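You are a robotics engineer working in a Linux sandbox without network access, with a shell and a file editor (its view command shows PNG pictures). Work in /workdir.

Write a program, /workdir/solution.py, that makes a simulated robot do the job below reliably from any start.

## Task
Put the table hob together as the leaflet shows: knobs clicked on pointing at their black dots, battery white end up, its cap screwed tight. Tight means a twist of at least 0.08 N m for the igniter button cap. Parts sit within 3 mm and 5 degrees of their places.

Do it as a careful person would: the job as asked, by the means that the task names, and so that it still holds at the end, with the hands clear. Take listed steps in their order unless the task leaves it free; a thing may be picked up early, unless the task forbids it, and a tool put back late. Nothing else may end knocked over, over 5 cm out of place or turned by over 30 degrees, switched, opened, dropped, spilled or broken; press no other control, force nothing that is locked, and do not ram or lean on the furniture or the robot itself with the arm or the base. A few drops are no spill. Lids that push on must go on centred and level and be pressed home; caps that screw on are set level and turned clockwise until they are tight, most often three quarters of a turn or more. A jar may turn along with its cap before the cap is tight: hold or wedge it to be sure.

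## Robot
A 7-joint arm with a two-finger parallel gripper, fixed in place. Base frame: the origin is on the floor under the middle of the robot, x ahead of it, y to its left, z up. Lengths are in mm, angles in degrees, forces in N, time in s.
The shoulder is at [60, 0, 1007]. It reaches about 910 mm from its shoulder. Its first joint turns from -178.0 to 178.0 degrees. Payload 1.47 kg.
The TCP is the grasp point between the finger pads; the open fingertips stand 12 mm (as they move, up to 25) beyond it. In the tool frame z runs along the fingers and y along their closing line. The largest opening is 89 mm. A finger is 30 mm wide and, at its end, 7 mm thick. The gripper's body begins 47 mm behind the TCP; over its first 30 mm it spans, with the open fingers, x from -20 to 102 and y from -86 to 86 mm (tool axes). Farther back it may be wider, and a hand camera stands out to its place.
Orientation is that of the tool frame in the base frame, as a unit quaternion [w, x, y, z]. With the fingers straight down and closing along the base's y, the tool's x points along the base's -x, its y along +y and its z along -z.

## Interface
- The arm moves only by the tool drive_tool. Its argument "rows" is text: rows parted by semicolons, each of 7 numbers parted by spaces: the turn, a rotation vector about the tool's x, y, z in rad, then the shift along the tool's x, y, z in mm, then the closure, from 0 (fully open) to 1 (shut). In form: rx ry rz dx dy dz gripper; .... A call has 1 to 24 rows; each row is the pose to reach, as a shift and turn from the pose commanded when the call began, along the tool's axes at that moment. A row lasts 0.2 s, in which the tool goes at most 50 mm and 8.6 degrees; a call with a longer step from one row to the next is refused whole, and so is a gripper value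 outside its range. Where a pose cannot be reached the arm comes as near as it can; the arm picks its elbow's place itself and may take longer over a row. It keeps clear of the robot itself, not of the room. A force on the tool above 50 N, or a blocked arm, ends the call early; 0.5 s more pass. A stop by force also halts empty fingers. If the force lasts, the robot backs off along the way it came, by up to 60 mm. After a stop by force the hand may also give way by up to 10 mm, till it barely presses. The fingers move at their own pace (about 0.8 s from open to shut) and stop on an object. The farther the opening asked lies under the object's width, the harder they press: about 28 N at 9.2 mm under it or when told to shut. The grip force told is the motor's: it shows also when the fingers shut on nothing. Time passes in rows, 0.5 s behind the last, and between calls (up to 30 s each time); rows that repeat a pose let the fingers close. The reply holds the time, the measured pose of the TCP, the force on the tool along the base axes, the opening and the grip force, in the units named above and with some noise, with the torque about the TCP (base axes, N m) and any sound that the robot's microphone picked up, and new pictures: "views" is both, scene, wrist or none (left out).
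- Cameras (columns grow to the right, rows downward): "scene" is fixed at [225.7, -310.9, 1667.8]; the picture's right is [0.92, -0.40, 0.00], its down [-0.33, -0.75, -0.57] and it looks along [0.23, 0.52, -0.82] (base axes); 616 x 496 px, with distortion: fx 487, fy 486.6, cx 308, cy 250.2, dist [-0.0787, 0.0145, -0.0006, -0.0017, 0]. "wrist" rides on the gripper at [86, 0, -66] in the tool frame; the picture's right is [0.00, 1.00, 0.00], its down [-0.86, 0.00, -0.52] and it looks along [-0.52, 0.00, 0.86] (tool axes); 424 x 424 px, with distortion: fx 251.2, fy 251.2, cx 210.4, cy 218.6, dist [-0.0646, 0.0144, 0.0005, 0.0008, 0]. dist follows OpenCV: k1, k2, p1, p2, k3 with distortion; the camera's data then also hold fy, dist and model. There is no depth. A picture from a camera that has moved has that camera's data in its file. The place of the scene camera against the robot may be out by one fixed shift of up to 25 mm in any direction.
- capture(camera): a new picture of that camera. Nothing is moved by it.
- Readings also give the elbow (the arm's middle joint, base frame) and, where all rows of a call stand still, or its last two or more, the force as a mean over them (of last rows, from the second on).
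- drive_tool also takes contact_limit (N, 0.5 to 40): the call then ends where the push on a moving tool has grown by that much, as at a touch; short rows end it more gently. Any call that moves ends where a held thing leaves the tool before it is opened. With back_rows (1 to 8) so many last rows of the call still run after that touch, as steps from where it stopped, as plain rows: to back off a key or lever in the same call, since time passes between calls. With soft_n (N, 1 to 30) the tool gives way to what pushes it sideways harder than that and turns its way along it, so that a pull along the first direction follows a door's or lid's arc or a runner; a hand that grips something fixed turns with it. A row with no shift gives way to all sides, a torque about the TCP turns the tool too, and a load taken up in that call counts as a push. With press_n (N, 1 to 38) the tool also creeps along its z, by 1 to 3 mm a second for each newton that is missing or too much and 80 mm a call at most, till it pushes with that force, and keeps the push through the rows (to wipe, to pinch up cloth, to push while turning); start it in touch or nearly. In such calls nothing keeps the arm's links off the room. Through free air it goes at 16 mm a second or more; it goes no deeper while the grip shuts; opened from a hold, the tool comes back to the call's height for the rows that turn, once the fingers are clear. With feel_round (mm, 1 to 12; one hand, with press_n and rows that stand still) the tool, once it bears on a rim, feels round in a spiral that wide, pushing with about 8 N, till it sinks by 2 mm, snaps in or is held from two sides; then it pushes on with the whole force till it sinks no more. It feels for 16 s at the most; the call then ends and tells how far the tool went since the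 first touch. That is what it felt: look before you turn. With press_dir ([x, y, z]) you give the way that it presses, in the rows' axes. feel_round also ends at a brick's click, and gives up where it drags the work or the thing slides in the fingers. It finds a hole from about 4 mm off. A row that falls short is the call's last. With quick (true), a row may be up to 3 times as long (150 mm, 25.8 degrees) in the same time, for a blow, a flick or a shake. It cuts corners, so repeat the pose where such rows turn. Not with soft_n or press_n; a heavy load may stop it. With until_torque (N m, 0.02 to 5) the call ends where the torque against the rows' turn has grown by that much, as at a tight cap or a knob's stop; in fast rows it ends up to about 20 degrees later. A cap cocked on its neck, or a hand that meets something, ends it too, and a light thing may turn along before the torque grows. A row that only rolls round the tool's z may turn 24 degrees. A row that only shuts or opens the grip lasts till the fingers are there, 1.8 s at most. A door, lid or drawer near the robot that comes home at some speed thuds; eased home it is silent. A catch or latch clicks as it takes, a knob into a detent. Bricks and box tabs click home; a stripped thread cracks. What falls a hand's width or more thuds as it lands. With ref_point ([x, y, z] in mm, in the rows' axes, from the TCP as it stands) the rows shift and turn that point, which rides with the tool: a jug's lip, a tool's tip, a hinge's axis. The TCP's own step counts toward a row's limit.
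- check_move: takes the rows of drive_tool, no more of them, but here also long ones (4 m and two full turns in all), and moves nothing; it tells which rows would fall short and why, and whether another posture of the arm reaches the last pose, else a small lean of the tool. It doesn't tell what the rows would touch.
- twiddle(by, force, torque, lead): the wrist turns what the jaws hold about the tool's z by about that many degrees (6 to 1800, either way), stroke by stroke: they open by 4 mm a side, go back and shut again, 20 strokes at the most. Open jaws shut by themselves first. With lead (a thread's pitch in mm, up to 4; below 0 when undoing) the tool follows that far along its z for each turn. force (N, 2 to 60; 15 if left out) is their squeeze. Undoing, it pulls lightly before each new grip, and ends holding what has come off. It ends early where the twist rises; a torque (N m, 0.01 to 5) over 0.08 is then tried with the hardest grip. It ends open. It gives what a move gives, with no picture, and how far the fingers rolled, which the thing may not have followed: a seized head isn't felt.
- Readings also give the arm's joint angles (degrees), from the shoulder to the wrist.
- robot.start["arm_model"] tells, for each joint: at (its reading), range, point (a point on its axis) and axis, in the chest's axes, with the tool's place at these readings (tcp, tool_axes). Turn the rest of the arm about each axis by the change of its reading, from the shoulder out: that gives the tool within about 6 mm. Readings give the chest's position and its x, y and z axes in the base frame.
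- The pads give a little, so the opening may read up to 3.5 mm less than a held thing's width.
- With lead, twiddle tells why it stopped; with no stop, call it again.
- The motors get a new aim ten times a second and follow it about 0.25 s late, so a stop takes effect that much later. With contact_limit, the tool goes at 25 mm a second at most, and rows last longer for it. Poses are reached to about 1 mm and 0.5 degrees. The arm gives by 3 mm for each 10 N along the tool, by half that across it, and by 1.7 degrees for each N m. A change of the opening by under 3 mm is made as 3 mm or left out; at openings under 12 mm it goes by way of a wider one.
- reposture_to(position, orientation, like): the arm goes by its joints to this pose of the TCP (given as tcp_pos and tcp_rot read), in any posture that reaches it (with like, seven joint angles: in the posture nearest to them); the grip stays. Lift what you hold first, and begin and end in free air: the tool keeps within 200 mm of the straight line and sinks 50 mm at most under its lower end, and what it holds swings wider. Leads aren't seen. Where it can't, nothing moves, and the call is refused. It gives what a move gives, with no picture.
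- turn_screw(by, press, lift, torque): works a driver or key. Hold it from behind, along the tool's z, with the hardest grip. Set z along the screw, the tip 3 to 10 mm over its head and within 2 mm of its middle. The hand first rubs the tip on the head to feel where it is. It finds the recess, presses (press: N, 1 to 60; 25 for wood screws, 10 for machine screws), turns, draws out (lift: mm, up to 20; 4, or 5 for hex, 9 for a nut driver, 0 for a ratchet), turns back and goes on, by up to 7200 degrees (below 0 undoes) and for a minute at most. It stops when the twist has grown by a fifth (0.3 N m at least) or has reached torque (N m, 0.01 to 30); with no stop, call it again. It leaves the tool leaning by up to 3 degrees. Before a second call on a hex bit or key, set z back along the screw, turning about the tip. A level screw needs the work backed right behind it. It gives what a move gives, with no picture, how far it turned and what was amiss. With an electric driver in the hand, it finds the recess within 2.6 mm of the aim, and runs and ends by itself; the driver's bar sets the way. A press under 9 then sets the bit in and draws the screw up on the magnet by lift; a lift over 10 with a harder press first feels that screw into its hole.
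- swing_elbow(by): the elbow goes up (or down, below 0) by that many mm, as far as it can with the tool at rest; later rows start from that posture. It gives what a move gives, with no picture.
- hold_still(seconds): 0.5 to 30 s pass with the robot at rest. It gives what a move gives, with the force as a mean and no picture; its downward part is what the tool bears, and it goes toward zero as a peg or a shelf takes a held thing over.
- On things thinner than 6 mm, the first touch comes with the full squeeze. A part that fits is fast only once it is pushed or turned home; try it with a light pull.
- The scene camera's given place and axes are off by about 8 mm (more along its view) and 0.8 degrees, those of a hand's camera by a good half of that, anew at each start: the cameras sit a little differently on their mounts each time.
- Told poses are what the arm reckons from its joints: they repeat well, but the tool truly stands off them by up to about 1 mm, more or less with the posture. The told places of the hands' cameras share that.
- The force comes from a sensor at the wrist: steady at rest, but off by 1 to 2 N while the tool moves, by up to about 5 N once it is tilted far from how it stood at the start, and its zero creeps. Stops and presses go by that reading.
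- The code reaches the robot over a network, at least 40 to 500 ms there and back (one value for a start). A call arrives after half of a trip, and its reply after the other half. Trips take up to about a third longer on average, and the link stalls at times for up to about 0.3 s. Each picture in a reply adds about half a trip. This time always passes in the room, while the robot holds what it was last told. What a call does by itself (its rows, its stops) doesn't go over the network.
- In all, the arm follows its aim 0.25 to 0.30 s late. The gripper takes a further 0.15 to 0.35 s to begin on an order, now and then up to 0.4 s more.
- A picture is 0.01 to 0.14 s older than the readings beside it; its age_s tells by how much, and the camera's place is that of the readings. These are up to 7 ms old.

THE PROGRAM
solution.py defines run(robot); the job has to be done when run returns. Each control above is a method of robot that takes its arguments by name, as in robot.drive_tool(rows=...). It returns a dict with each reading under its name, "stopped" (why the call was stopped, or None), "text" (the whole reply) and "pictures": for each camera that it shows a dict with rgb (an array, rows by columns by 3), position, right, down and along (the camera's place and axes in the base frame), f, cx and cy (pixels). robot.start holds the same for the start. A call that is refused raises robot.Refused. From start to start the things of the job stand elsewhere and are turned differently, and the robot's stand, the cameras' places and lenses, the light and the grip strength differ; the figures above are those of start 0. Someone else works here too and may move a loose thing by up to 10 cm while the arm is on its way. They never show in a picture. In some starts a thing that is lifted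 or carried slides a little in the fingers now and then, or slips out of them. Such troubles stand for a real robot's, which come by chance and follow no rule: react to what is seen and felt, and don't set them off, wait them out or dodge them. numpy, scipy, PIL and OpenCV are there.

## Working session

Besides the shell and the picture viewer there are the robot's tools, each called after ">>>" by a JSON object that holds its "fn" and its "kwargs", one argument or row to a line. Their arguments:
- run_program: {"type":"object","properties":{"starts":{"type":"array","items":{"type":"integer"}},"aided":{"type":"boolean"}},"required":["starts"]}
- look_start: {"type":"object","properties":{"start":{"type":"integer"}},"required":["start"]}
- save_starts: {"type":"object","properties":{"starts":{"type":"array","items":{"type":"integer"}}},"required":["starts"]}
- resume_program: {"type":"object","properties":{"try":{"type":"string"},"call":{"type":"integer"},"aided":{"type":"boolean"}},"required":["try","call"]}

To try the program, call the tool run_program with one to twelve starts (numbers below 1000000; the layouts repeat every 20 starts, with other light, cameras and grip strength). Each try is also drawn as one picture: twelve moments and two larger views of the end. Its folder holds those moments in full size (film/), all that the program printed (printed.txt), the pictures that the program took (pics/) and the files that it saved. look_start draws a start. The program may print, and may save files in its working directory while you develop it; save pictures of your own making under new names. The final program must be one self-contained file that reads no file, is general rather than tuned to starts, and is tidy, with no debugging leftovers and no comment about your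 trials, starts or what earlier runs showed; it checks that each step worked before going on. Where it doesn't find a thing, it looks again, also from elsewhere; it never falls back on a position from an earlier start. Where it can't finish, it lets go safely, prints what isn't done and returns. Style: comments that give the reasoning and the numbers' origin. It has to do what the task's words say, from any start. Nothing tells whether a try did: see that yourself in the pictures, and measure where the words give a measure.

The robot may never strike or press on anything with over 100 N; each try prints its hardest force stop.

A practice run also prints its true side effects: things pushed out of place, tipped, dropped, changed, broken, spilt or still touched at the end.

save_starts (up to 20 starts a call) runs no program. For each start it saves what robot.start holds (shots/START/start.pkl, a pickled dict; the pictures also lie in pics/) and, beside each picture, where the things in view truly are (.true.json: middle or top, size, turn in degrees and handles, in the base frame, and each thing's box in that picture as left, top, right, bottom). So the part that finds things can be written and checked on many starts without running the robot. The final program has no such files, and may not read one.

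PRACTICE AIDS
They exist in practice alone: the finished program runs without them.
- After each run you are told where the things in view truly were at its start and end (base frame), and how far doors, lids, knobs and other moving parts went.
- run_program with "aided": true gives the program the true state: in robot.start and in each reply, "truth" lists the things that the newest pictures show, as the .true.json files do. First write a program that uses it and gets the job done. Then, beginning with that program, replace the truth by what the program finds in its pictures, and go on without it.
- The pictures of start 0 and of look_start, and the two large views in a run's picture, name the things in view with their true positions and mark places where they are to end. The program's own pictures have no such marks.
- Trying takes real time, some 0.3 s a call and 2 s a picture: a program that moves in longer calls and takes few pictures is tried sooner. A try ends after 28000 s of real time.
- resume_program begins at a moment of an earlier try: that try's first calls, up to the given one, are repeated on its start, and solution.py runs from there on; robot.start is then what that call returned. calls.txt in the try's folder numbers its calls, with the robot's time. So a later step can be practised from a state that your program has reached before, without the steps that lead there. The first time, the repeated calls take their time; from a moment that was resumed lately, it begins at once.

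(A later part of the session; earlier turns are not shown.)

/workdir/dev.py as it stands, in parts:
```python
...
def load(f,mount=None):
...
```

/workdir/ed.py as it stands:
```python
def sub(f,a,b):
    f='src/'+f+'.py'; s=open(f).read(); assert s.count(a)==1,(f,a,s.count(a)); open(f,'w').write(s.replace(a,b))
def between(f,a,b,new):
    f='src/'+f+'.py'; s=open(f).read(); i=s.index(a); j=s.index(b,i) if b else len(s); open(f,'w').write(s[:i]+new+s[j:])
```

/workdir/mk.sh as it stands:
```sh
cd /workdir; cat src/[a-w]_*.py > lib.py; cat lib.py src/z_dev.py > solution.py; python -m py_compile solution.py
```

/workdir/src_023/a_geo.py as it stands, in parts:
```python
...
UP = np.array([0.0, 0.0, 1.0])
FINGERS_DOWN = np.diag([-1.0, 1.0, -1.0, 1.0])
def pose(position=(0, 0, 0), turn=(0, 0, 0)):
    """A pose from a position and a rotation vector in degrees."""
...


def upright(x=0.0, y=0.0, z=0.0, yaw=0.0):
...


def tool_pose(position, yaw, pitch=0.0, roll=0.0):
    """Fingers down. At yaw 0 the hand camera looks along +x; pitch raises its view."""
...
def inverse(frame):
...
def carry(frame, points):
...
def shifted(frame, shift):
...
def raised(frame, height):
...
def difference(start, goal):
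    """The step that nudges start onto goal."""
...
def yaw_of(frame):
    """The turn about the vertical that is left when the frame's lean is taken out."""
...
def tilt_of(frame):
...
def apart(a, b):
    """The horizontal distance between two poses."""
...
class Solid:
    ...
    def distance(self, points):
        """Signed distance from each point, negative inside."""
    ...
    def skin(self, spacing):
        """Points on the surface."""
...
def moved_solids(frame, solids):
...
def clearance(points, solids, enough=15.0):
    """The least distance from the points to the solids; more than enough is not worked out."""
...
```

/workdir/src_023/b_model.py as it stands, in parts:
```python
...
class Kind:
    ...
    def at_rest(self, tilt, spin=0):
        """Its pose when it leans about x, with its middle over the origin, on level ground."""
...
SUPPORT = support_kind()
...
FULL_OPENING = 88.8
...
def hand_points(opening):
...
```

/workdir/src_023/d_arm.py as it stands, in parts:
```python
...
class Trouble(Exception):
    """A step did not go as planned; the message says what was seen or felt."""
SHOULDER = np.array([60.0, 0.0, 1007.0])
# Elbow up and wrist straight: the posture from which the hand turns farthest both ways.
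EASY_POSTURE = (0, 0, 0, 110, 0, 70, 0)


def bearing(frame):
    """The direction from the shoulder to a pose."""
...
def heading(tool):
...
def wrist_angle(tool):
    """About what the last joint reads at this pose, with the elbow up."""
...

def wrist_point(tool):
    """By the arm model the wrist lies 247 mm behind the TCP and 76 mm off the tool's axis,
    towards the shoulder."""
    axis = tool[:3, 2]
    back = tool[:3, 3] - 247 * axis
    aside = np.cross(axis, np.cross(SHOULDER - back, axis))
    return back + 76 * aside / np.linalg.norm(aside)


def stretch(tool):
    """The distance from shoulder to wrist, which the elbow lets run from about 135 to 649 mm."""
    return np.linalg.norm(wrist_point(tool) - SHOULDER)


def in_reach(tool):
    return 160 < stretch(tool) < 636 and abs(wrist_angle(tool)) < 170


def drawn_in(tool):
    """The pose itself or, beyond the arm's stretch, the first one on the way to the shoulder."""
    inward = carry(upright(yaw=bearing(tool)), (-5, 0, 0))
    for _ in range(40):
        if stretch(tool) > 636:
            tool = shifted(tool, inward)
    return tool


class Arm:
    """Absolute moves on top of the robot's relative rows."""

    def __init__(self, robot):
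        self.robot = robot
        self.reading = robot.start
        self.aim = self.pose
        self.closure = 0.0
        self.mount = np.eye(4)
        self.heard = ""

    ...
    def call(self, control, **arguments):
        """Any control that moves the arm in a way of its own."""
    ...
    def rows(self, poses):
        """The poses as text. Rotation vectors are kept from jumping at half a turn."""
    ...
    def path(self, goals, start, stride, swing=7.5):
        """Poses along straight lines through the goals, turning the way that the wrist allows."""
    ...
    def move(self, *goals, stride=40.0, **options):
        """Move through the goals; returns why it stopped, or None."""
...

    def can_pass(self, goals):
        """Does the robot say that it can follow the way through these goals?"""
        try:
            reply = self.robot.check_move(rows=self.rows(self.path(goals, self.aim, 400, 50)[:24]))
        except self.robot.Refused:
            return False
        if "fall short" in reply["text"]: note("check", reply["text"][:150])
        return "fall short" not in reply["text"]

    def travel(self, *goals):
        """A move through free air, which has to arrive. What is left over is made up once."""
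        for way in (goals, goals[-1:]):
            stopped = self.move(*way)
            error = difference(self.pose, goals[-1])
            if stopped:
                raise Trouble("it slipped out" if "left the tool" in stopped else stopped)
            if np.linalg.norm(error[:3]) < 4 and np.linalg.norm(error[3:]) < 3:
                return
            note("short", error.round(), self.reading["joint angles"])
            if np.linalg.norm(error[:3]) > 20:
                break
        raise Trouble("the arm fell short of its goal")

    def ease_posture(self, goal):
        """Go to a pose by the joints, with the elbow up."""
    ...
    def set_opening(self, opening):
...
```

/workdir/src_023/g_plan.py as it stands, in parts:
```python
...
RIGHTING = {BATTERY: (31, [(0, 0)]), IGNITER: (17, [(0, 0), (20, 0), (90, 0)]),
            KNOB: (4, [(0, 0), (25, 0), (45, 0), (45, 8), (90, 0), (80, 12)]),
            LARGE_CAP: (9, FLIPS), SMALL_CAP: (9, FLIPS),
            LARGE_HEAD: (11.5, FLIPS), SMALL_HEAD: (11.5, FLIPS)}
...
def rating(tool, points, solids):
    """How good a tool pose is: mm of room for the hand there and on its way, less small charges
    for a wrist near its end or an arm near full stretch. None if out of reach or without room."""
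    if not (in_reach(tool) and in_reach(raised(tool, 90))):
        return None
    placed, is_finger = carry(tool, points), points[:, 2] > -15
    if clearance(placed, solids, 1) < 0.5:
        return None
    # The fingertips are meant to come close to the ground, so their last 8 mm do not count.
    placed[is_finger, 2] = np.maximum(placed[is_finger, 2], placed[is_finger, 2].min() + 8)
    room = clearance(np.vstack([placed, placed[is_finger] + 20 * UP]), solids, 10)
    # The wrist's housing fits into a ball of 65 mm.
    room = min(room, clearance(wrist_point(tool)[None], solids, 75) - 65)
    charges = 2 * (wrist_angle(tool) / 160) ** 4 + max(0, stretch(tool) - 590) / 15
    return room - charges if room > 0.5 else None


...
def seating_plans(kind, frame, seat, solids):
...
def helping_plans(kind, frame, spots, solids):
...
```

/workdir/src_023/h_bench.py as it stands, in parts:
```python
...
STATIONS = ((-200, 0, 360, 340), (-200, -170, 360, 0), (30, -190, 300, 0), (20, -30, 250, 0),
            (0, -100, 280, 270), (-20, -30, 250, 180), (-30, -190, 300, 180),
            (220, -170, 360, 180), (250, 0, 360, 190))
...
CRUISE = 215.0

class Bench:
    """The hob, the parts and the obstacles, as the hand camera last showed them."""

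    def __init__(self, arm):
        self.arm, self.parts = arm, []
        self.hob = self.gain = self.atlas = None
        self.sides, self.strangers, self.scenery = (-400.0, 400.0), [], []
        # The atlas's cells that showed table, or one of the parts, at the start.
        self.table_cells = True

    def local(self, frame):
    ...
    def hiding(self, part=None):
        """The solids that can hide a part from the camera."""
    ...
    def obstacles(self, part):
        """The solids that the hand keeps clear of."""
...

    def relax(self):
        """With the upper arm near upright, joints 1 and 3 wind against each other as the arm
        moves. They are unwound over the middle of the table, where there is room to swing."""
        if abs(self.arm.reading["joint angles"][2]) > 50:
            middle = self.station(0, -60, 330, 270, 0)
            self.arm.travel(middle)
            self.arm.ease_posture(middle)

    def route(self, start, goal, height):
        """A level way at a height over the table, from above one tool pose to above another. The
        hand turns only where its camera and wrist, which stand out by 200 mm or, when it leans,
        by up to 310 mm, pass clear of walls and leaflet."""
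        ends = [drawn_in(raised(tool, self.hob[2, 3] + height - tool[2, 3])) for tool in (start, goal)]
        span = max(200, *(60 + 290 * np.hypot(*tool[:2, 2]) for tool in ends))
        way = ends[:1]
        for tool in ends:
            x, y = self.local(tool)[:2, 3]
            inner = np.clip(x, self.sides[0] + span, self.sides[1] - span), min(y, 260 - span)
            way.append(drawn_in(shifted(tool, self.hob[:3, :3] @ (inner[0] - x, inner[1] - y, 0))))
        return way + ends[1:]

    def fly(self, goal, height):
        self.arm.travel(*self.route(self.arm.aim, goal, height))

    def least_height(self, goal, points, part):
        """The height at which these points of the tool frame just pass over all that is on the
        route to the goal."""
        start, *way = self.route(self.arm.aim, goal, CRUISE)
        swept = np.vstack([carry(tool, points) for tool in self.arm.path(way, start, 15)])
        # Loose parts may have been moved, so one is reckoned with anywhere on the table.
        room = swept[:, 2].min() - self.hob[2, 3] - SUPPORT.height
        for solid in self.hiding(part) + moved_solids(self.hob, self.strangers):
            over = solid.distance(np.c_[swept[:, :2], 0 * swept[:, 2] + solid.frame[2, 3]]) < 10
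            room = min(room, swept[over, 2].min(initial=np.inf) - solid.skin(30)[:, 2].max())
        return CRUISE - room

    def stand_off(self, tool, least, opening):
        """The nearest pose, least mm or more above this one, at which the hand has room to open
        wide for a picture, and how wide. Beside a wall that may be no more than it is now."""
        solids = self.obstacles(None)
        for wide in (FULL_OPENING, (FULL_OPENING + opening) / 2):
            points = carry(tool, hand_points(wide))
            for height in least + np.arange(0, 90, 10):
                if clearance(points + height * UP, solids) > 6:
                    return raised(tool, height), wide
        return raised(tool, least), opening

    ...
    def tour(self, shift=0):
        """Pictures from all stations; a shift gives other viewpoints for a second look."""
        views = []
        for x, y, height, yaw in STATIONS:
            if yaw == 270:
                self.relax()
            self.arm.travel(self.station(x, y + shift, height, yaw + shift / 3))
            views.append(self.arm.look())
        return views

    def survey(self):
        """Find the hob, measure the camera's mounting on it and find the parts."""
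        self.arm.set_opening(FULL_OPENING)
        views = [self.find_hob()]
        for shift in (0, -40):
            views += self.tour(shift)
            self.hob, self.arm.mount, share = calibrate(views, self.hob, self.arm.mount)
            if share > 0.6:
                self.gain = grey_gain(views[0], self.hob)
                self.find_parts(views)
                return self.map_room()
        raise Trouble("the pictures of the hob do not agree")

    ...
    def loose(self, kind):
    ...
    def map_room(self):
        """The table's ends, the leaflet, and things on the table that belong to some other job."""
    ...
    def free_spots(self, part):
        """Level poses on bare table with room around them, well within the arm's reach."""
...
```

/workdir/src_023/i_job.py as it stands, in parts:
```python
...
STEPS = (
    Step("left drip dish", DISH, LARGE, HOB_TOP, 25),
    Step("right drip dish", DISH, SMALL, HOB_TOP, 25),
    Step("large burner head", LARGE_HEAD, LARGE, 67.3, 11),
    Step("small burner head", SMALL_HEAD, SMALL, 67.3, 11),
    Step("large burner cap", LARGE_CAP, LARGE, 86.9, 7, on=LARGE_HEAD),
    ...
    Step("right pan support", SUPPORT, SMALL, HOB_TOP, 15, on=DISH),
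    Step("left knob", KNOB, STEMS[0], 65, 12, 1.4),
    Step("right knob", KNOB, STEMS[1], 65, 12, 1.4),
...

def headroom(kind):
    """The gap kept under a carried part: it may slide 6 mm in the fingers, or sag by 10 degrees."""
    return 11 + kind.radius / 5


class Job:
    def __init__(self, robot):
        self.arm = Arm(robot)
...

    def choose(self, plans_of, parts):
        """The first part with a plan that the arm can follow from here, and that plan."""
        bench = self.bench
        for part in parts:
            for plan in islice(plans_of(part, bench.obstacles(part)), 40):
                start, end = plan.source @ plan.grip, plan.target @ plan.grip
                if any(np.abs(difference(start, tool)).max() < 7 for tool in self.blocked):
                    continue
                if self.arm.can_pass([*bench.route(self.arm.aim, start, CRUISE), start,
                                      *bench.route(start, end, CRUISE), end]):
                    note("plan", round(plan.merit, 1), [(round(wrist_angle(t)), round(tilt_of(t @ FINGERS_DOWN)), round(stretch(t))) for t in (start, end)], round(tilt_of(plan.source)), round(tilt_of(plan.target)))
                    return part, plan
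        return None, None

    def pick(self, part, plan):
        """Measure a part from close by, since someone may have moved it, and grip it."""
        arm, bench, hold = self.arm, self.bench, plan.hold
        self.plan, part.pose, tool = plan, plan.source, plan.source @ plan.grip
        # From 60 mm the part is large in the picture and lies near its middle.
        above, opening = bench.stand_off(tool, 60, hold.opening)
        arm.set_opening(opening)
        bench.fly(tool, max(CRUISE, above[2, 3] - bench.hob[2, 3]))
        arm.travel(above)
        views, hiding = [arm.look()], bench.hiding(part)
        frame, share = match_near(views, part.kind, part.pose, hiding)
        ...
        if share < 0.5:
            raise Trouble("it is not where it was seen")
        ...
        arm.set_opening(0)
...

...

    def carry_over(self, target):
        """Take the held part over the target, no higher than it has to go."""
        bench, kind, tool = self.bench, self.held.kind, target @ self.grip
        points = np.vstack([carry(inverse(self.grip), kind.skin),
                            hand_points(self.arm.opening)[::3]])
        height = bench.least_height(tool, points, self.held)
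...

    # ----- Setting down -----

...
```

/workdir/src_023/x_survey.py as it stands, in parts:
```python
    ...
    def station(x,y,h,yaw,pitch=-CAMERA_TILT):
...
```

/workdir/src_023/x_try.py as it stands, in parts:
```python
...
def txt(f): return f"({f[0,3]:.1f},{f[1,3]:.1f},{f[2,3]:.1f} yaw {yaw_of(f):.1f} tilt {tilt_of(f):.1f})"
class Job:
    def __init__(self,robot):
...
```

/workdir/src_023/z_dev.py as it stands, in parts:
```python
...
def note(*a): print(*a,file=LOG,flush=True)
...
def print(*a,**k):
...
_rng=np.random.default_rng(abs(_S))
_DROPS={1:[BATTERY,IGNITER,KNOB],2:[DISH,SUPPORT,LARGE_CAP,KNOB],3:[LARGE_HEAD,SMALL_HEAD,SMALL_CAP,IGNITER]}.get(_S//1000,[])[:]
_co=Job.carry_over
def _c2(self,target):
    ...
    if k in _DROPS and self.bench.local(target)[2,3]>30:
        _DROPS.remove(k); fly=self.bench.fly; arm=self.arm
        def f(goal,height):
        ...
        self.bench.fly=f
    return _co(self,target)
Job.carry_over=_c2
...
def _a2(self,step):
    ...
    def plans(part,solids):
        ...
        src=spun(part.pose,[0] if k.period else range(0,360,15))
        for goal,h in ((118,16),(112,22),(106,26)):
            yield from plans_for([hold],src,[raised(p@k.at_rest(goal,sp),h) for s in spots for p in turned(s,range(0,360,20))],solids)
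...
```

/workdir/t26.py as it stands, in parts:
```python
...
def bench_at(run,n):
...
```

```bash
cd /workdir && python - <<'EOF'
exec(open('ed.py').read())
between('d_arm','def wrist_point(tool):','def drawn_in(tool):','''def wrist_point(tool):
    """About where the wrist is. By the arm model it lies 247 mm behind the TCP and 76 mm off the
    tool's axis: towards the robot while the fingers point down, below it when they point out."""
    back = tool[:3, 3] - 247 * tool[:3, 2]
    aside = np.cross(np.cross(UP, back - SHOULDER), tool[:3, 2])
    return back + 76 * aside / np.linalg.norm(aside)


def stretch(tool):
    """The distance from shoulder to wrist, which the elbow lets grow to 649 mm."""
    return np.linalg.norm(wrist_point(tool) - SHOULDER)


def in_reach(tool):
    """A quick first test. The wrist also has to stay off the column that the arm stands on."""
    way = wrist_point(tool) - SHOULDER
    return np.hypot(*way[:2]) > 155 and np.linalg.norm(way) < 636 and abs(wrist_angle(tool)) < 170


''')
sub('d_arm','''EASY_POSTURE = (0, 0, 0, 110, 0, 70, 0)
''','''EASY_POSTURE = (0, 0, 0, 110, 0, 70, 0)
# Elbow, forearm and wrist fit within this distance of the line through their joints.
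LINK_RADIUS = 70.0
''')
sub('d_arm','''class Arm:
''','''class Joints:
    """The arm's kinematics, from the robot's own model of them."""

    def __init__(self, start):
        model, chest = start["arm_model"], pose(start["chest position"])
        self.zero, self.limits = np.array(model["at"]), np.array(model["range"]).T
        self.points, self.axes = carry(chest, model["point"]), np.array(model["axis"])
        self.tool = shifted(chest, model["tcp"])
        self.tool[:3, :3] = np.transpose(model["tool_axes"])

    def placed(self, angles):
        """The tool's pose at these angles, a point on each joint's axis, and the axes."""
        frame, points, axes = np.eye(4), [], []
        for point, axis, angle in zip(self.points, self.axes, angles - self.zero):
            points.append(carry(frame, point))
            axes.append(frame[:3, :3] @ axis)
            turn = pose(turn=angle * axis)
            frame = frame @ shifted(turn, point - carry(turn, point))
        return frame @ self.tool, np.array(points), np.array(axes)

    def sweep(self, angles, poses):
        """Points that elbow, forearm and wrist pass while the tool goes through the poses, or None
        if a joint would come to its end. The robot reaches each row with the least turning of its
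        joints; reckoning the same way foretells their readings to within 2 degrees."""
        swept = []
        for goal in poses:
            for _ in range(2):
                tool, points, axes = self.placed(np.array(angles))
                rates = np.c_[np.radians(np.cross(axes, tool[:3, 3] - points)), axes]
                angles = angles + np.linalg.pinv(rates.T) @ difference(tool, goal)
            if (angles < self.limits[0] + 2).any() or (angles > self.limits[1] - 2).any():
                return None
            swept.append(np.linspace(points[3], points[4], 6))
        return np.vstack(swept)


class Arm:
''')
sub('d_arm','''        self.robot = robot
''','''        self.robot, self.joints = robot, Joints(robot.start)
''')
between('d_arm','    def can_pass(self, goals):','    def travel(self','''    def can_pass(self, goals, solids):
        """Can the arm follow the way through these goals, clear of the solids and of itself?"""
        links = self.joints.sweep(self.reading["joint angles"], self.path(goals, self.aim, 50, 10))
        if links is None or clearance(links, solids, LINK_RADIUS) < LINK_RADIUS:
            note("sweep", links is None or round(clearance(links, solids, LINK_RADIUS)))
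            return False
        try:
            reply = self.robot.check_move(rows=self.rows(self.path(goals, self.aim, 400, 50)[:24]))
        except self.robot.Refused:
            return False
        if "fall short" in reply["text"]: note("check", reply["text"][:150])
        return "fall short" not in reply["text"]

''')
sub('g_plan','''    # The wrist's housing fits into a ball of 65 mm.
    room = min(room, clearance(wrist_point(tool)[None], solids, 75) - 65)
''','''    room = min(room, clearance(wrist_point(tool)[None], solids, LINK_RADIUS + 10) - LINK_RADIUS)
''')
between('h_bench','    def relax(self):','    def stand_off(self','''    def relax(self):
        """With the upper arm near upright, joints 1 and 3 wind against each other as the arm
        moves, and a leaning hand twists the forearm. They are unwound over the middle of the
        table, where there is room to swing."""
        if np.abs(self.arm.reading["joint angles"][2:5:2]).max() > 50:
            middle = self.station(0, -60, 330, 270, 0)
            # In a wound posture the arm may get only part of the way, which is good enough.
            self.arm.move(*self.route(self.arm.aim, middle, CRUISE + 50))
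            self.arm.ease_posture(middle)

    def route(self, start, goal, height):
        """A level way at a height over the table, from above one tool pose to above another. The
        hand turns only where its camera and wrist, which stand out by 200 mm or, when it leans,
        by up to 310 mm, pass clear of walls and leaflet."""
        ends = [drawn_in(raised(tool, self.hob[2, 3] + height - tool[2, 3]))
                for tool in (start, goal)]
        turning = ends
        # A change of lean by over 15 degrees during the turn could throw the wrist over.
        if np.linalg.norm(start[2, :3] - goal[2, :3]) > np.radians(15):
            turning = [tool_pose(tool[:3, 3], heading(tool)) for tool in ends]
        span = max(200, *(60 + 290 * np.hypot(*tool[:2, 2]) for tool in turning))
        way = []
        for tool in turning:
            x, y = self.local(tool)[:2, 3]
            inward = (np.clip(x, self.sides[0] + span, self.sides[1] - span) - x,
                      min(260 - span - y, 0), 0)
            way.append(drawn_in(shifted(tool, self.hob[:3, :3] @ inward)))
        return [ends[0], *way, ends[1]]

    def fly(self, goal, height):
        self.arm.travel(*self.route(self.arm.aim, goal, height))

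    def carrying_route(self, part, grip, width, start, goal):
        """The route for a held part: no higher than it has to be, in case the part slips."""
        points = np.vstack([carry(inverse(grip), part.kind.skin), hand_points(width)[::3]])
        first, *way = self.route(start, goal, CRUISE)
        swept = np.vstack([carry(tool, points) for tool in self.arm.path(way, first, 15)])
        # Loose parts may have been moved, so one is reckoned with anywhere on the table.
        room = swept[:, 2].min() - self.hob[2, 3] - SUPPORT.height
        for solid in self.hiding(part) + moved_solids(self.hob, self.strangers):
            over = solid.distance(np.c_[swept[:, :2], 0 * swept[:, 2] + solid.frame[2, 3]]) < 10
            room = min(room, swept[over, 2].min(initial=np.inf) - solid.skin(30)[:, 2].max())
        return self.route(start, goal, CRUISE - room + headroom(part.kind))

''')
sub('h_bench','''class Bench:
''','''def headroom(kind):
    """The gap kept under a carried part: it may slide 6 mm in the fingers, or sag by 10 degrees."""
    return 11 + kind.radius / 5


class Bench:
''')
between('i_job','def headroom(kind):','class Job:','')
between('i_job','    def choose(self','    def pick(self','''    def choose(self, plans_of, parts):
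        """The first part with a plan that the arm can follow from here, and that plan."""
        bench = self.bench
        for part in parts:
            solids = bench.obstacles(part)
            for plan in islice(plans_of(part, solids), 60):
                start, end = plan.source @ plan.grip, plan.target @ plan.grip
                if any(np.abs(difference(start, tool)).max() < 7 for tool in self.blocked):
                    continue
                way = [*bench.route(self.arm.aim, start, CRUISE), start,
                       *bench.carrying_route(part, plan.grip, plan.hold.width, start, end), end]
                if self.arm.can_pass(way, solids):
                    note("plan", round(plan.merit, 1), [(round(wrist_angle(t)), round(tilt_of(t @ FINGERS_DOWN)), round(stretch(t))) for t in (start, end)], round(tilt_of(plan.source)), round(tilt_of(plan.target)))
                    return part, plan
        return None, None

''')
between('i_job','    def carry_over(self','    # ----- Setting down','''    def carry_over(self, target):
        self.arm.travel(*self.bench.carrying_route(self.held, self.grip, self.plan.hold.width,
                                                   self.arm.aim, target @ self.grip))

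''')
sub('h_bench','''        self.arm.set_opening(FULL_OPENING)
        self.fly(self.station(*STATIONS[4]), CRUISE)
''','''        self.relax()
        self.fly(self.station(*STATIONS[4]), CRUISE)
        self.arm.set_opening(FULL_OPENING)
''')
EOF
sh mk.sh; cat t27.py | head -30; ls v/bench*.pk | wc -l
```

```text
exec(open('t26.py').read().split("if __name__=='__main__':\n  for run,kind")[0])
def show(b,plan):
    s,e=plan.source@plan.grip,plan.target@plan.grip
    return f"m{plan.merit:.1f} w{plan.hold.width} "+str([(round(wrist_angle(t)), round(tilt_of(t @ FINGERS_DOWN)), round(stretch(t))) for t in (s,e)])+' -> '+txt(b.local(plan.target))
if __name__=='__main__':
  for run,kind in (('runs/020_start5',BATTERY),('runs/020_start7',KNOB)):
    n=int(sorted(glob.glob(run+'/state*'))[-1][-6:-3]); b=bench_at(run,n); LOGS.clear(); t0=time.time(); b.find_parts(b.views); print(LOGS,time.time()-t0); part=b.loose(kind)[0]
    print(txt(b.local(part.pose)),[b.local(s)[:2,3].round() for s in b.free_spots(part)])
    for i in range(3):
        t0=time.time(); sol=b.obstacles(part); plan=next(seating_plans(kind,part.pose,b.hob@[s for s in STEPS if s.kind is kind][-1].seat,sol),None)
        if plan: print('seat',show(b,plan)); break
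        plan=next(iter(helping_plans(kind,part.pose,b.free_spots(part),sol)),None)
        if not plan: print('NONE'); break
        print(show(b,plan),round(time.time()-t0,1)); part.pose=plan.target
16
```

```bash
cd /workdir && python - <<'EOF'
exec(open('ed.py').read())
between('z_dev',"        _DROPS.remove(k); fly","    return _co(self,target)",'''        _DROPS.remove(k); arm=self.arm
        way=self.bench.carrying_route(self.held,self.grip,self.plan.hold.width,arm.aim,target@self.grip); P=arm.path(way,arm.aim,40); n=len(arm.path(way[:1],arm.aim,40)); i=min(max(n+int(_rng.integers(-3,3)),1),len(P)-1)
        P=P[:i+4][:24]; R=arm.rows(P).split('; '); c=1-self.plan.hold.opening/FULL_OPENING
        R=[r if j<i else r.rsplit(' ',1)[0]+f' {c:.3f}' for j,r in enumerate(R)]
        arm.call('drive_tool',rows='; '.join(R)); note('DROP',k.name,i,n); arm.set_opening(0); raise Trouble('forced drop')
''')
sub('z_dev',"(118,16),(112,22),(106,26)","(112,16),(106,16),(104,26)")
EOF
sh mk.sh; cat t26.py | head -20; cat dev.py | head -30
```

```text
exec(open('t24.py').read().split("if __name__")[0])
def bench_at(run,n):
    b=bench_from(run); hob,m,g,parts=state(run,n)
    vs=[pic(run,i) for i in range(n-8,n+1)]
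    b.parts=[]
    for k,p,s in parts: q=Part(k,p); q.seated=s; b.parts.append(q)
    b.atlas=Atlas(vs,g,hob,0,(-480,540),(-380,210)); b.views=vs
    return b
if __name__=='__main__':
  for run,kind in (('runs/020_start5',BATTERY),('runs/020_start7',KNOB)):
    n=int(sorted(glob.glob(run+'/state*'))[-1][-6:-3]); b=bench_at(run,n); part=b.loose(kind)[0]; sol=b.obstacles(part)
    print(txt(b.local(part.pose)),[b.local(s)[:2,3].round() for s in b.free_spots(part)])
    pickle.dump((b.hob,b.sides,b.strangers,b.scenery,[(p.kind.name,p.pose) for p in b.parts]),open(f'v/benchx{kind.name}.pk','wb'))
    if kind is KNOB:
        h=HOLDS[kind]; pts=hand_points(h.opening)
        for yaw in h.yaws:
            for p in (0,8,-8,16,-16,30,-30):
                tool=part.pose@h.grip(yaw,p); print(yaw,p,round(wrist_angle(tool)),round(stretch(tool)),round(clearance(carry(tool,pts),sol),1),round(clearance(wrist_point(tool)[None],sol,100)))
    else:
        _, tilt, spin = Rotation.from_matrix(part.pose[:3, :3]).as_euler("ZXZ", degrees=True)
exec(open('lib.py').read())
import pickle,glob,json,time,sys
def load(f,mount=None):
    d=pickle.load(open(glob.glob(f)[0],'rb')); v=View(d['pic'],d['mount'] if mount is None else mount,d['w']); v.raw=d['pic']['rgb']; return v
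def txt(f): return f"({f[0,3]:.1f},{f[1,3]:.1f},{f[2,3]:.1f} yaw {yaw_of(f):.1f} tilt {tilt_of(f):.1f})"
def draw(v,items,sc=2):
    im=cv2.resize(np.ascontiguousarray(v.raw[:,:,::-1]),None,fx=sc,fy=sc,interpolation=cv2.INTER_CUBIC)
    for edges,frame,solids in items:
        e=moved_edges(frame,edges); e=e[v.visible(e,moved_solids(frame,solids))]
        for p in v.project(e[:,:3]): cv2.circle(im,tuple(int(x) for x in ((p+0.5)*sc-0.5)*16),12,(0,255,0),-1,cv2.LINE_AA,4)
    return im
def sheet(ims,cols,name='a'):
    h=max(i.shape[0] for i in ims); w=max(i.shape[1] for i in ims)
    ims=[cv2.copyMakeBorder(i,0,h-i.shape[0],0,w-i.shape[1],0) for i in ims]
    while len(ims)%cols: ims.append(np.zeros_like(ims[0]))
    cv2.imwrite('v/'+name+'.png',np.vstack([np.hstack(ims[i:i+cols]) for i in range(0,len(ims),cols)]))
def survey(run):
    if glob.glob(run+'/survey.pkl'):
        pics=pickle.load(open(run+'/survey.pkl','rb'))
    else: pics=[pickle.load(open(f,'rb'))['pic'] for f in (sorted(glob.glob(run+'/*_survey.pkl')) or sorted(glob.glob(run+'/*.pkl'))[:10])]
    views=[View(p,np.eye(4),88.8) for p in pics]
    for v,p in zip(views,pics): v.raw=p['rgb']
    hob,_=exact_hob(views[0],rough_hob(views[0],740)); hob,m,s=calibrate(views,hob,np.eye(4))
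    return views,hob
NAMES={'drip dish':DISH,'large burner head':LARGE_HEAD,'small burner head':SMALL_HEAD,'large burner cap':LARGE_CAP,'small burner cap':SMALL_CAP,'pan support':SUPPORT,'hob knob':KNOB,'battery':BATTERY,'igniter button cap':IGNITER}
def truth(s):
    d=json.load(open(glob.glob(f'shots/{s%20}/pics/*scene.true.json')[0])); d=d if isinstance(d,list) else d['things']
    return [(NAMES.get(t['name'],t['name']),upright(*t['centre'][:2],740,t['yaw'])) for t in d]
KN={k.name:k for k in KIT}
def state(run,n=None):
```

```bash
cd /workdir && cat > t34.py <<'EOF'
# offline planner test with a kinematic stand-in for the robot: normal steps, and righting of toppled parts
exec(open('t26.py').read().split("if __name__=='__main__':\n  for run,kind")[0])
import collections
ST=pickle.load(open('shots/0/start.pkl','rb'))
CNT=collections.Counter()
def note(*a): CNT[(a[0],a[1] is True) if a[0]=='sweep' else a[0]]+=1
class Fake:
    start=ST; Refused=KeyError
    def check_move(s,rows): return dict(text='')
def job_for(b):
    j=Job(Fake()); j.bench=b; b.arm=j.arm; home(j); return j
def home(j):
    a=j.arm; g=j.bench.station(0,-60,330,270,0); q=np.array([bearing(g),*EASY_POSTURE[1:6],wrist_angle(g)],float)
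    for _ in range(15):
        t,P,A=a.joints.placed(q); R=np.c_[np.radians(np.cross(A,t[:3,3]-P)),A]; k=[0,1,3,4,5,6]; q[k]+=0.7*np.linalg.pinv(R[k].T)@difference(t,g)
    a.reading=dict(a.reading); a.reading['joint angles']=q.tolist(); a.aim=g
def show(b,plan):
    s,e=plan.source@plan.grip,plan.target@plan.grip
    return f"m{plan.merit:.0f}"+str([(round(wrist_angle(t)), round(tilt_of(t @ FINGERS_DOWN))) for t in (s,e)]).replace(' ','')+f'>{tilt_of(plan.target):.0f}'
def solve_part(j,part,seat,pr=True):
    b=j.bench; kind=part.kind; o=[]
    for i in range(4):
        CNT.clear(); t0=time.time()
        _,plan=j.choose(lambda p,s:seating_plans(kind,p.pose,seat,s),[part])
        if plan: return o+['seat'+('' if CNT['plan']==sum(CNT.values()) else str(sum(CNT.values())-1))],plan
        _,plan=j.choose(lambda p,s:helping_plans(kind,p.pose,b.free_spots(p),s),[part])
        if not plan: return o+[f'NONE {time.time()-t0:.0f}s {dict(CNT)}'],None
        o.append(show(b,plan)+f' {time.time()-t0:.0f}s r{sum(CNT.values())-1}'); t=tilt_of(plan.target)
        part.pose=upright(*plan.target[:2,3],b.hob[2,3],yaw_of(plan.target)) if t<85 else plan.target
    return o+['LOOP'],None
if __name__=='__main__':
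  mode=sys.argv[1]
  for run in sys.argv[2:]:
    run='runs/'+run; b=bench_at(run,10); b.map_room(); j=job_for(b); out=[]; rng=np.random.default_rng(1)
    for step in STEPS:
        seat=b.hob@step.seat; part=sorted(b.loose(step.kind),key=lambda p:apart(p.pose,seat))[0]; P=part.pose
        if mode=='n':
            o,plan=solve_part(j,part,seat)
            if o!=['seat']: out.append((step.words,o))
        elif step.kind in RIGHTING and step.words!='left knob' and any(k in step.words for k in mode.split(',')):
            for rest in step.kind.falls:
                part.pose=upright(*P[:2,3],b.hob[2,3],rng.uniform(0,360))@step.kind.at_rest(*rest)
                print('  ',step.words,rest,*solve_part(j,part,seat)[0],sep=' | ',flush=True)
        part.pose=seat; part.seated=True
        # the place that it left is bare now
        w=np.linalg.norm(carry(b.hob,b.atlas.points[0])[...,:2]-P[:2,3],axis=-1)<part.span+10; b.atlas.filled[1][w]=0
    print(run,out,flush=True)
EOF
ls runs | grep -E '^(022|023)' | tr '\n' ' '; (time python t34.py n 022_start21 022_start24 022_start28 022_start29 022_start30 022_start31 023_start5002 023_start5003 > v/o1.txt 2>&1 &  time python t34.py n 022_start32 022_start33 022_start34 022_start36 022_start37 022_start39 023_start4000 > v/o2.txt 2>&1; wait); cat v/o1.txt v/o2.txt
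```

```text
022_start21 022_start24 022_start28 022_start29 022_start30 022_start31 022_start32 022_start33 022_start34 022_start36 022_start37 022_start39 023_start4000 023_start4001 023_start4011 023_start5002 023_start5003 023_start5004 runs/022_start21 []
runs/022_start24 [('left knob', ['m12[(26,0),(28,0)]>0 1s r0', 'seat'])]
runs/022_start28 []
runs/022_start29 []
runs/022_start30 []
runs/022_start31 []
runs/023_start5002 []
runs/023_start5003 []
runs/022_start32 []
runs/022_start33 []
Traceback (most recent call last):
  File "/workdir/t34.py", line 34, in <module>
    run='runs/'+run; b=bench_at(run,10); b.map_room(); j=job_for(b); out=[]; rng=np.random.default_rng(1)
                       ~~~~~~~~^^^^^^^^
  File "<string>", line 3, in bench_at
  File "<string>", line 32, in state
FileNotFoundError: [Errno 2] No such file or directory: 'runs/022_start34/state010.pk'
real	0m28.509s
user	0m27.517s
sys	0m0.621s

real	1m20.568s
user	1m19.721s
sys	0m1.356s
```

```bash
cd /workdir && sed -i "s/b=bench_at(run,10);/b=bench_at(run,int(sorted(glob.glob(run+'\/state*'))[0][-6:-3]));/" t34.py && (timeout 500 python t34.py head,cap,knob,battery 022_start21 > v/o1.txt 2>&1 &  timeout 500 python t34.py head,cap,knob,battery 023_start5004 > v/o2.txt 2>&1; wait); cat v/o1.txt v/o2.txt | cut -c1-250
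```

```text
   | large burner head | (179.9, 0) | m-2[(-93,32),(50,78)]>70 5s r0 | seat
   | small burner head | (179.9, 0) | m4[(107,32),(43,72)]>76 8s r0 | seat
   | large burner cap | (179.9, 0) | m-4[(-143,32),(43,72)]>76 8s r0 | seat
   | small burner cap | (179.9, 0) | m-6[(-100,32),(43,72)]>76 10s r0 | seat
   | right knob | (128, 90) | m-6[(115,47),(-4,36)]>45 5s r0 | seat
   | right knob | (94, 0) | m-1[(74,47),(-7,22)]>25 4s r0 | seat
   | right knob | (179.9, 0) | m-4[(62,40),(-13,50)]>90 9s r1 | m-3[(-12,40),(-8,25)]>25 4s r2 | m12[(-37,0),(54,0)]>0 2s r0 | seat
   | battery | (90, 0) | m5[(-44,25),(-37,65)]>0 1s r1 | seat
   | igniter button cap | (90, 0) | m12[(-44,0),(5,0)]>90 3s r0 | m-6[(97,54),(-5,36)]>0 2s r0 | seat
   | igniter button cap | (179.9, 0) | m-4[(70,58),(4,32)]>90 6s r0 | m1[(4,40),(0,30)]>20 2s r2 | seat
runs/022_start21 []
   | large burner head | (179.9, 0) | m-2[(-99,32),(56,78)]>70 5s r0 | seat
   | small burner head | (179.9, 0) | m-5[(99,32),(52,72)]>76 8s r0 | seat
   | large burner cap | (179.9, 0) | m1[(-104,32),(38,72)]>76 9s r0 | seat
   | small burner cap | (179.9, 0) | m-6[(84,32),(-46,72)]>76 10s r0 | seat
   | right knob | (128, 90) | m-6[(114,47),(1,36)]>45 4s r0 | seat
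   | right knob | (94, 0) | m-1[(74,47),(-3,22)]>25 3s r0 | seat
   | right knob | (179.9, 0) | m-4[(62,40),(1,50)]>90 8s r0 | m-5[(1,40),(1,25)]>25 2s r0 | m12[(-29,0),(42,0)]>0 1s r0 | seat
   | battery | (90, 0) | m5[(-54,25),(-25,65)]>0 1s r0 | seat
   | igniter button cap | (90, 0) | m12[(-44,0),(6,0)]>90 3s r0 | m-6[(98,54),(1,36)]>0 2s r0 | seat
   | igniter button cap | (179.9, 0) | m-4[(55,58),(-4,32)]>90 6s r0 | m-6[(-4,54),(1,36)]>0 1s r0 | seat
runs/023_start5004 []
```

>>> {"fn": "run_program", "kwargs": {
  "starts": [4000,4001,4011,5002,5003,5004]
}}

```text
start 4000: the program ran to its end; ended at 674 s after 353 calls; force stops 0; side effects: none; picture: runs/025_start4000/film.png
truly, at the start (base frame, mm): drip dish middle [426.0, 530.0, 747.0], turned 80.0 degrees; large burner head middle [419.0, 379.0, 753.0], turned -121.0 degrees; large burner cap middle [434.0, 239.0, 747.0], turned -177.0 degrees; pan support middle [621.0, 513.0, 767.0], turned 121.0 degrees; drip dish middle [455.0, -71.0, 747.0], turned -173.0 degrees; small burner head middle [439.0, 56.0, 753.0], turned 10.0 degrees; small burner cap middle [434.0, 137.0, 747.0], turned -144.0 degrees; pan support middle [657.0, -91.0, 767.0], turned -172.0 degrees; battery middle [375.0, 241.0, 765.0], turned -175.0 degrees; hob knob middle [327.0, 312.0, 752.0], turned 118.0 degrees; hob knob middle [336.0, -88.0, 752.0], turned 171.0 degrees; igniter button cap middle [367.0, 79.0, 756.0], turned -72.0 degrees; tap knob middle [385.0, -210.0, 755.0], turned 180.0 degrees; table hob middle [605.0, 200.0, 784.0], turned -90.0 degrees; red index cap middle [470.0, -230.0, 748.0], turned 180.0 degrees; tap knob middle [570.0, -225.0, 755.0], turned 180.0 degrees
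truly, at the end (base frame, mm): drip dish middle [631.0, 290.0, 809.0], turned 50.0 degrees; large burner head middle [631.0, 290.0, 820.0], turned -91.0 degrees; large burner cap middle [631.0, 290.0, 833.0], turned 48.0 degrees; pan support middle [632.0, 290.0, 829.0], turned 90.0 degrees; drip dish middle [631.0, 110.0, 809.0], turned -160.0 degrees; small burner head middle [631.0, 110.0, 820.0], turned -91.0 degrees; small burner cap middle [631.0, 110.0, 833.0], turned 69.0 degrees; pan support middle [631.0, 111.0, 829.0], turned -90.0 degrees; hob knob middle [525.0, 238.0, 816.0], turned -90.0 degrees; hob knob middle [525.0, 162.0, 816.0], turned -90.0 degrees; igniter button cap middle [525.0, 62.0, 821.0], turned -72.0 degrees; table hob middle [605.0, 200.0, 784.0], turned -90.0 degrees; leaflet middle [862.0, 214.0, 873.0], turned -88.0 degrees
right pan support: it slipped out
The hob is together.

start 4001: the program ran to its end; ended at 740 s after 370 calls; force stops 0; side effects: none; picture: runs/025_start4001/film.png
truly, at the start (base frame, mm): drip dish middle [396.0, 330.0, 747.0], turned -176.0 degrees; large burner head middle [370.0, 186.0, 753.0], turned -117.0 degrees; large burner cap middle [390.0, 77.0, 747.0], turned 176.0 degrees; pan support middle [572.0, 336.0, 767.0], turned -99.0 degrees; drip dish middle [418.0, -243.0, 747.0], turned -177.0 degrees; small burner head middle [375.0, -87.0, 753.0], turned -58.0 degrees; small burner cap middle [363.0, 1.0, 747.0], turned 172.0 degrees; pan support middle [574.0, -215.0, 767.0], turned -91.0 degrees; battery middle [329.0, 54.0, 765.0], turned 179.0 degrees; hob knob middle [295.0, 100.0, 752.0], turned 170.0 degrees; hob knob middle [298.0, -227.0, 752.0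], turned 22.0 degrees; igniter button cap middle [290.0, -121.0, 756.0], turned -92.0 degrees; table hob middle [555.0, 50.0, 784.0], turned -90.0 degrees
truly, at the end (base frame, mm): drip dish middle [580.0, 139.0, 809.0], turned 140.0 degrees; large burner head middle [581.0, 139.0, 820.0], turned -90.0 degrees; large burner cap middle [580.0, 140.0, 833.0], turned -154.0 degrees; pan support middle [572.0, 336.0, 767.0], turned -99.0 degrees; drip dish middle [581.0, -41.0, 809.0], turned -132.0 degrees; small burner head middle [581.0, -40.0, 820.0], turned -90.0 degrees; small burner cap middle [285.0, -290.0, 746.0], turned 144.0 degrees; pan support middle [574.0, -215.0, 767.0], turned -91.0 degrees; battery middle [329.0, 54.0, 765.0], turned 179.0 degrees; hob knob middle [295.0, 100.0, 752.0], turned 170.0 degrees; hob knob middle [298.0, -227.0, 752.0], turned 22.0 degrees; igniter button cap middle [290.0, -121.0, 756.0], turned -92.0 degrees; table hob middle [555.0, 50.0, 784.0], turned -90.0 degrees; leaflet middle [789.0, 76.0, 873.0], turned -91.0 degrees
small burner cap: the hand cannot take it as it lies
small burner cap: the hand cannot take it as it lies
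small burner cap: the hand cannot take it as it lies
small burner cap: the hand cannot take it as it lies
small burner cap: it is not where it was seen
small burner cap: the hand cannot take it as it lies
small burner cap: the hand cannot take it as it lies
small burner cap: the hand cannot take it as it lies
small burner cap: the hand cannot take it as it lies
Not done: small burner cap, left pan support, right pan support, left knob, right knob, battery, igniter button cap

start 4011: the program ran to its end; ended at 674 s after 361 calls; force stops 0; side effects: none; picture: runs/025_start4011/film.png
truly, at the start (base frame, mm): drip dish middle [356.0, 414.0, 747.0], turned 97.0 degrees; large burner head middle [355.0, 212.0, 753.0], turned -2.0 degrees; large burner cap middle [371.0, 123.0, 747.0], turned -177.0 degrees; pan support middle [601.0, 417.0, 767.0], turned -123.0 degrees; drip dish middle [402.0, -170.0, 747.0], turned 180.0 degrees; small burner head middle [377.0, -46.0, 753.0], turned -69.0 degrees; small burner cap middle [337.0, 37.0, 747.0], turned -168.0 degrees; pan support middle [579.0, -202.0, 767.0], turned -104.0 degrees; battery middle [313.0, 132.0, 765.0], turned 118.0 degrees; hob knob middle [302.0, 297.0, 752.0], turned -60.0 degrees; hob knob middle [293.0, -184.0, 752.0], turned 93.0 degrees; igniter button cap middle [299.0, -82.0, 756.0], turned -32.0 degrees
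truly, at the end (base frame, mm): drip dish middle [581.0, 190.0, 809.0], turned 68.0 degrees; large burner head middle [581.0, 189.0, 820.0], turned -90.0 degrees; large burner cap middle [580.0, 190.0, 833.0], turned 168.0 degrees; pan support middle [601.0, 417.0, 767.0], turned -123.0 degrees; drip dish middle [581.0, 9.0, 809.0], turned -148.0 degrees; small burner head middle [580.0, 10.0, 820.0], turned -90.0 degrees; small burner cap middle [367.0, 308.0, 746.0], turned 29.0 degrees; pan support middle [579.0, -202.0, 767.0], turned -104.0 degrees; battery middle [313.0, 132.0, 765.0], turned 118.0 degrees; hob knob middle [302.0, 297.0, 752.0], turned -60.0 degrees; hob knob middle [293.0, -184.0, 752.0], turned 93.0 degrees; igniter button cap middle [299.0, -82.0, 756.0], turned -32.0 degrees; table hob middle [555.0, 100.0, 784.0], turned -90.0 degrees
small burner cap: the hand cannot take it as it lies
small burner cap: the hand cannot take it as it lies
small burner cap: the hand cannot take it as it lies
small burner cap: the hand cannot take it as it lies
small burner cap: the hand cannot take it as it lies
small burner cap: the hand cannot take it as it lies
small burner cap: the hand cannot take it as it lies
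small burner cap: the hand cannot take it as it lies
small burner cap: the hand cannot take it as it lies
Not done: small burner cap, left pan support, right pan support, left knob, right knob, battery, igniter button cap

start 5002: the program ran to its end; ended at 1120 s after 571 calls; force stops 0; side effects: none; picture: runs/025_start5002/film.png
truly, at the start (base frame, mm): drip dish middle [449.0, 422.0, 747.0], turned 93.0 degrees; large burner head middle [470.0, 293.0, 753.0], turned -109.0 degrees; large burner cap middle [457.0, 118.0, 747.0], turned 176.0 degrees; pan support middle [631.0, 374.0, 767.0], turned -90.0 degrees; drip dish middle [558.0, -162.0, 747.0], turned 179.0 degrees; small burner head middle [390.0, -225.0, 753.0], turned 90.0 degrees; small burner cap middle [431.0, 43.0, 747.0], turned -174.0 degrees; pan support middle [800.0, -259.0, 767.0], turned -63.0 degrees; battery middle [439.0, 220.0, 765.0], turned -101.0 degrees; hob knob middle [381.0, 222.0, 752.0], turned -3.0 degrees; hob knob middle [505.0, -20.0, 752.0], turned -88.0 degrees; igniter button cap middle [457.0, -120.0, 756.0], turned 14.0 degrees; table hob middle [655.0, 100.0, 784.0], turned -90.0 degrees
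truly, at the end (base frame, mm): drip dish middle [681.0, 190.0, 809.0], turned 63.0 degrees; large burner head middle [681.0, 189.0, 820.0], turned -90.0 degrees; large burner cap middle [684.0, 191.0, 839.0], turned -44.0 degrees; pan support middle [681.0, 190.0, 829.0], turned -90.0 degrees; drip dish middle [681.0, 9.0, 809.0], turned -151.0 degrees; small burner head middle [680.0, 9.0, 820.0], turned -90.0 degrees; small burner cap middle [681.0, 9.0, 833.0], turned -174.0 degrees; pan support middle [681.0, 10.0, 829.0], turned 0.0 degrees; hob knob middle [575.0, 62.0, 816.0], turned -90.0 degrees; hob knob middle [575.0, 138.0, 816.0], turned -90.0 degrees; igniter button cap middle [575.0, -38.0, 821.0], turned 29.0 degrees; table hob middle [655.0, 100.0, 784.0], turned -90.0 degrees; leaflet middle [905.0, 87.0, 873.0], turned -83.0 degrees
left knob: the fingers met something on their way down
battery: it slipped out
Not done: large burner cap

start 5003: the program ran to its end; ended at 895 s after 439 calls; force stops 0; side effects: none; picture: runs/025_start5003/film.png
truly, at the start (base frame, mm): drip dish middle [462.0, 422.0, 747.0], turned -178.0 degrees; large burner head middle [292.0, 212.0, 753.0], turned 92.0 degrees; large burner cap middle [386.0, 265.0, 747.0], turned 16.0 degrees; pan support middle [617.0, 413.0, 767.0], turned -91.0 degrees; drip dish middle [395.0, -134.0, 747.0], turned -172.0 degrees; small burner head middle [389.0, 95.0, 753.0], turned 83.0 degrees; small burner cap middle [388.0, 7.0, 747.0], turned -177.0 degrees; pan support middle [610.0, -118.0, 767.0], turned 88.0 degrees; battery middle [268.0, 146.0, 765.0], turned 36.0 degrees; hob knob middle [331.0, 353.0, 752.0], turned -83.0 degrees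; hob knob middle [323.0, -19.0, 752.0], turned 56.0 degrees; igniter button cap middle [323.0, 71.0, 756.0], turned 170.0 degrees; table hob middle [555.0, 150.0, 784.0], turned -90.0 degrees; leaflet middle [829.0, 211.0, 873.0], turned -90.0 degrees
truly, at the end (base frame, mm): drip dish middle [581.0, 240.0, 809.0], turned -133.0 degrees; large burner head middle [581.0, 240.0, 820.0], turned -92.0 degrees; large burner cap middle [334.0, 264.0, 746.0], turned -51.0 degrees; pan support middle [617.0, 413.0, 767.0], turned -91.0 degrees; drip dish middle [581.0, 60.0, 809.0], turned -125.0 degrees; small burner head middle [580.0, 60.0, 820.0], turned -90.0 degrees; small burner cap middle [388.0, 7.0, 747.0], turned -177.0 degrees; pan support middle [610.0, -118.0, 767.0], turned 88.0 degrees; battery middle [268.0, 146.0, 765.0], turned 36.0 degrees; hob knob middle [331.0, 353.0, 752.0], turned -83.0 degrees; hob knob middle [323.0, -19.0, 752.0], turned 56.0 degrees; igniter button cap middle [323.0, 71.0, 756.0], turned 170.0 degrees; table hob middle [555.0, 150.0, 784.0], turned -90.0 degrees
right drip dish: it slipped out
small burner head: it slipped out
large burner cap: the hand cannot take it as it lies
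large burner cap: the hand cannot take it as it lies
large burner cap: the hand cannot take it as it lies
large burner cap: the hand cannot take it as it lies
large burner cap: the hand cannot take it as it lies
large burner cap: the hand cannot take it as it lies
large burner cap: the hand cannot take it as it lies
large burner cap: the hand cannot take it as it lies
large burner cap: the hand cannot take it as it lies
Not done: large burner cap, small burner cap, left pan support, right pan support, left knob, right knob, battery, igniter button cap

start 5004: the program ran to its end; ended at 860 s after 387 calls; force stops 0; side effects: none; picture: runs/025_start5004/film.png
truly, at the start (base frame, mm): drip dish middle [402.0, 304.0, 747.0], turned 178.0 degrees; large burner head middle [374.0, 143.0, 753.0], turned -124.0 degrees; large burner cap middle [355.0, 35.0, 747.0], turned 119.0 degrees; pan support middle [587.0, 287.0, 767.0], turned -100.0 degrees; drip dish middle [426.0, -275.0, 747.0], turned -176.0 degrees; small burner head middle [384.0, -139.0, 753.0], turned -72.0 degrees; small burner cap middle [349.0, -44.0, 747.0], turned 170.0 degrees; pan support middle [600.0, -275.0, 767.0], turned 170.0 degrees; battery middle [289.0, 6.0, 765.0], turned 90.0 degrees; hob knob middle [294.0, 297.0, 752.0], turned 5.0 degrees; hob knob middle [288.0, -221.0, 752.0], turned -108.0 degrees; igniter button cap middle [305.0, -127.0, 756.0], turned -57.0 degrees; table hob middle [555.0, 0.0, 784.0], turned -90.0 degrees
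truly, at the end (base frame, mm): drip dish middle [580.0, 89.0, 809.0], turned 148.0 degrees; large burner head middle [581.0, 89.0, 820.0], turned -90.0 degrees; large burner cap middle [287.0, -328.0, 746.0], turned -171.0 degrees; pan support middle [587.0, 287.0, 767.0], turned -100.0 degrees; drip dish middle [580.0, -91.0, 809.0], turned -145.0 degrees; small burner head middle [580.0, -91.0, 820.0], turned -90.0 degrees; small burner cap middle [349.0, -44.0, 747.0], turned 170.0 degrees; pan support middle [600.0, -275.0, 767.0], turned 170.0 degrees; battery middle [289.0, 6.0, 765.0], turned 90.0 degrees; hob knob middle [294.0, 297.0, 752.0], turned 5.0 degrees; hob knob middle [288.0, -221.0, 752.0], turned -108.0 degrees; igniter button cap middle [305.0, -127.0, 756.0], turned -57.0 degrees; table hob middle [555.0, 0.0, 784.0], turned -90.0 degrees; leaflet middle [817.0, -10.0, 873.0], turned -88.0 degrees
large burner cap: it is not where it was seen
large burner cap: it is not where it was seen
large burner cap: it is not where it was seen
large burner cap: it is not where it was seen
large burner cap: it is not where it was seen
large burner cap: it is not where it was seen
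large burner cap: it is not where it was seen
large burner cap: the hand cannot take it as it lies
large burner cap: it is not where it was seen
Not done: large burner cap, small burner cap, left pan support, right pan support, left knob, right knob, battery, igniter button cap
```

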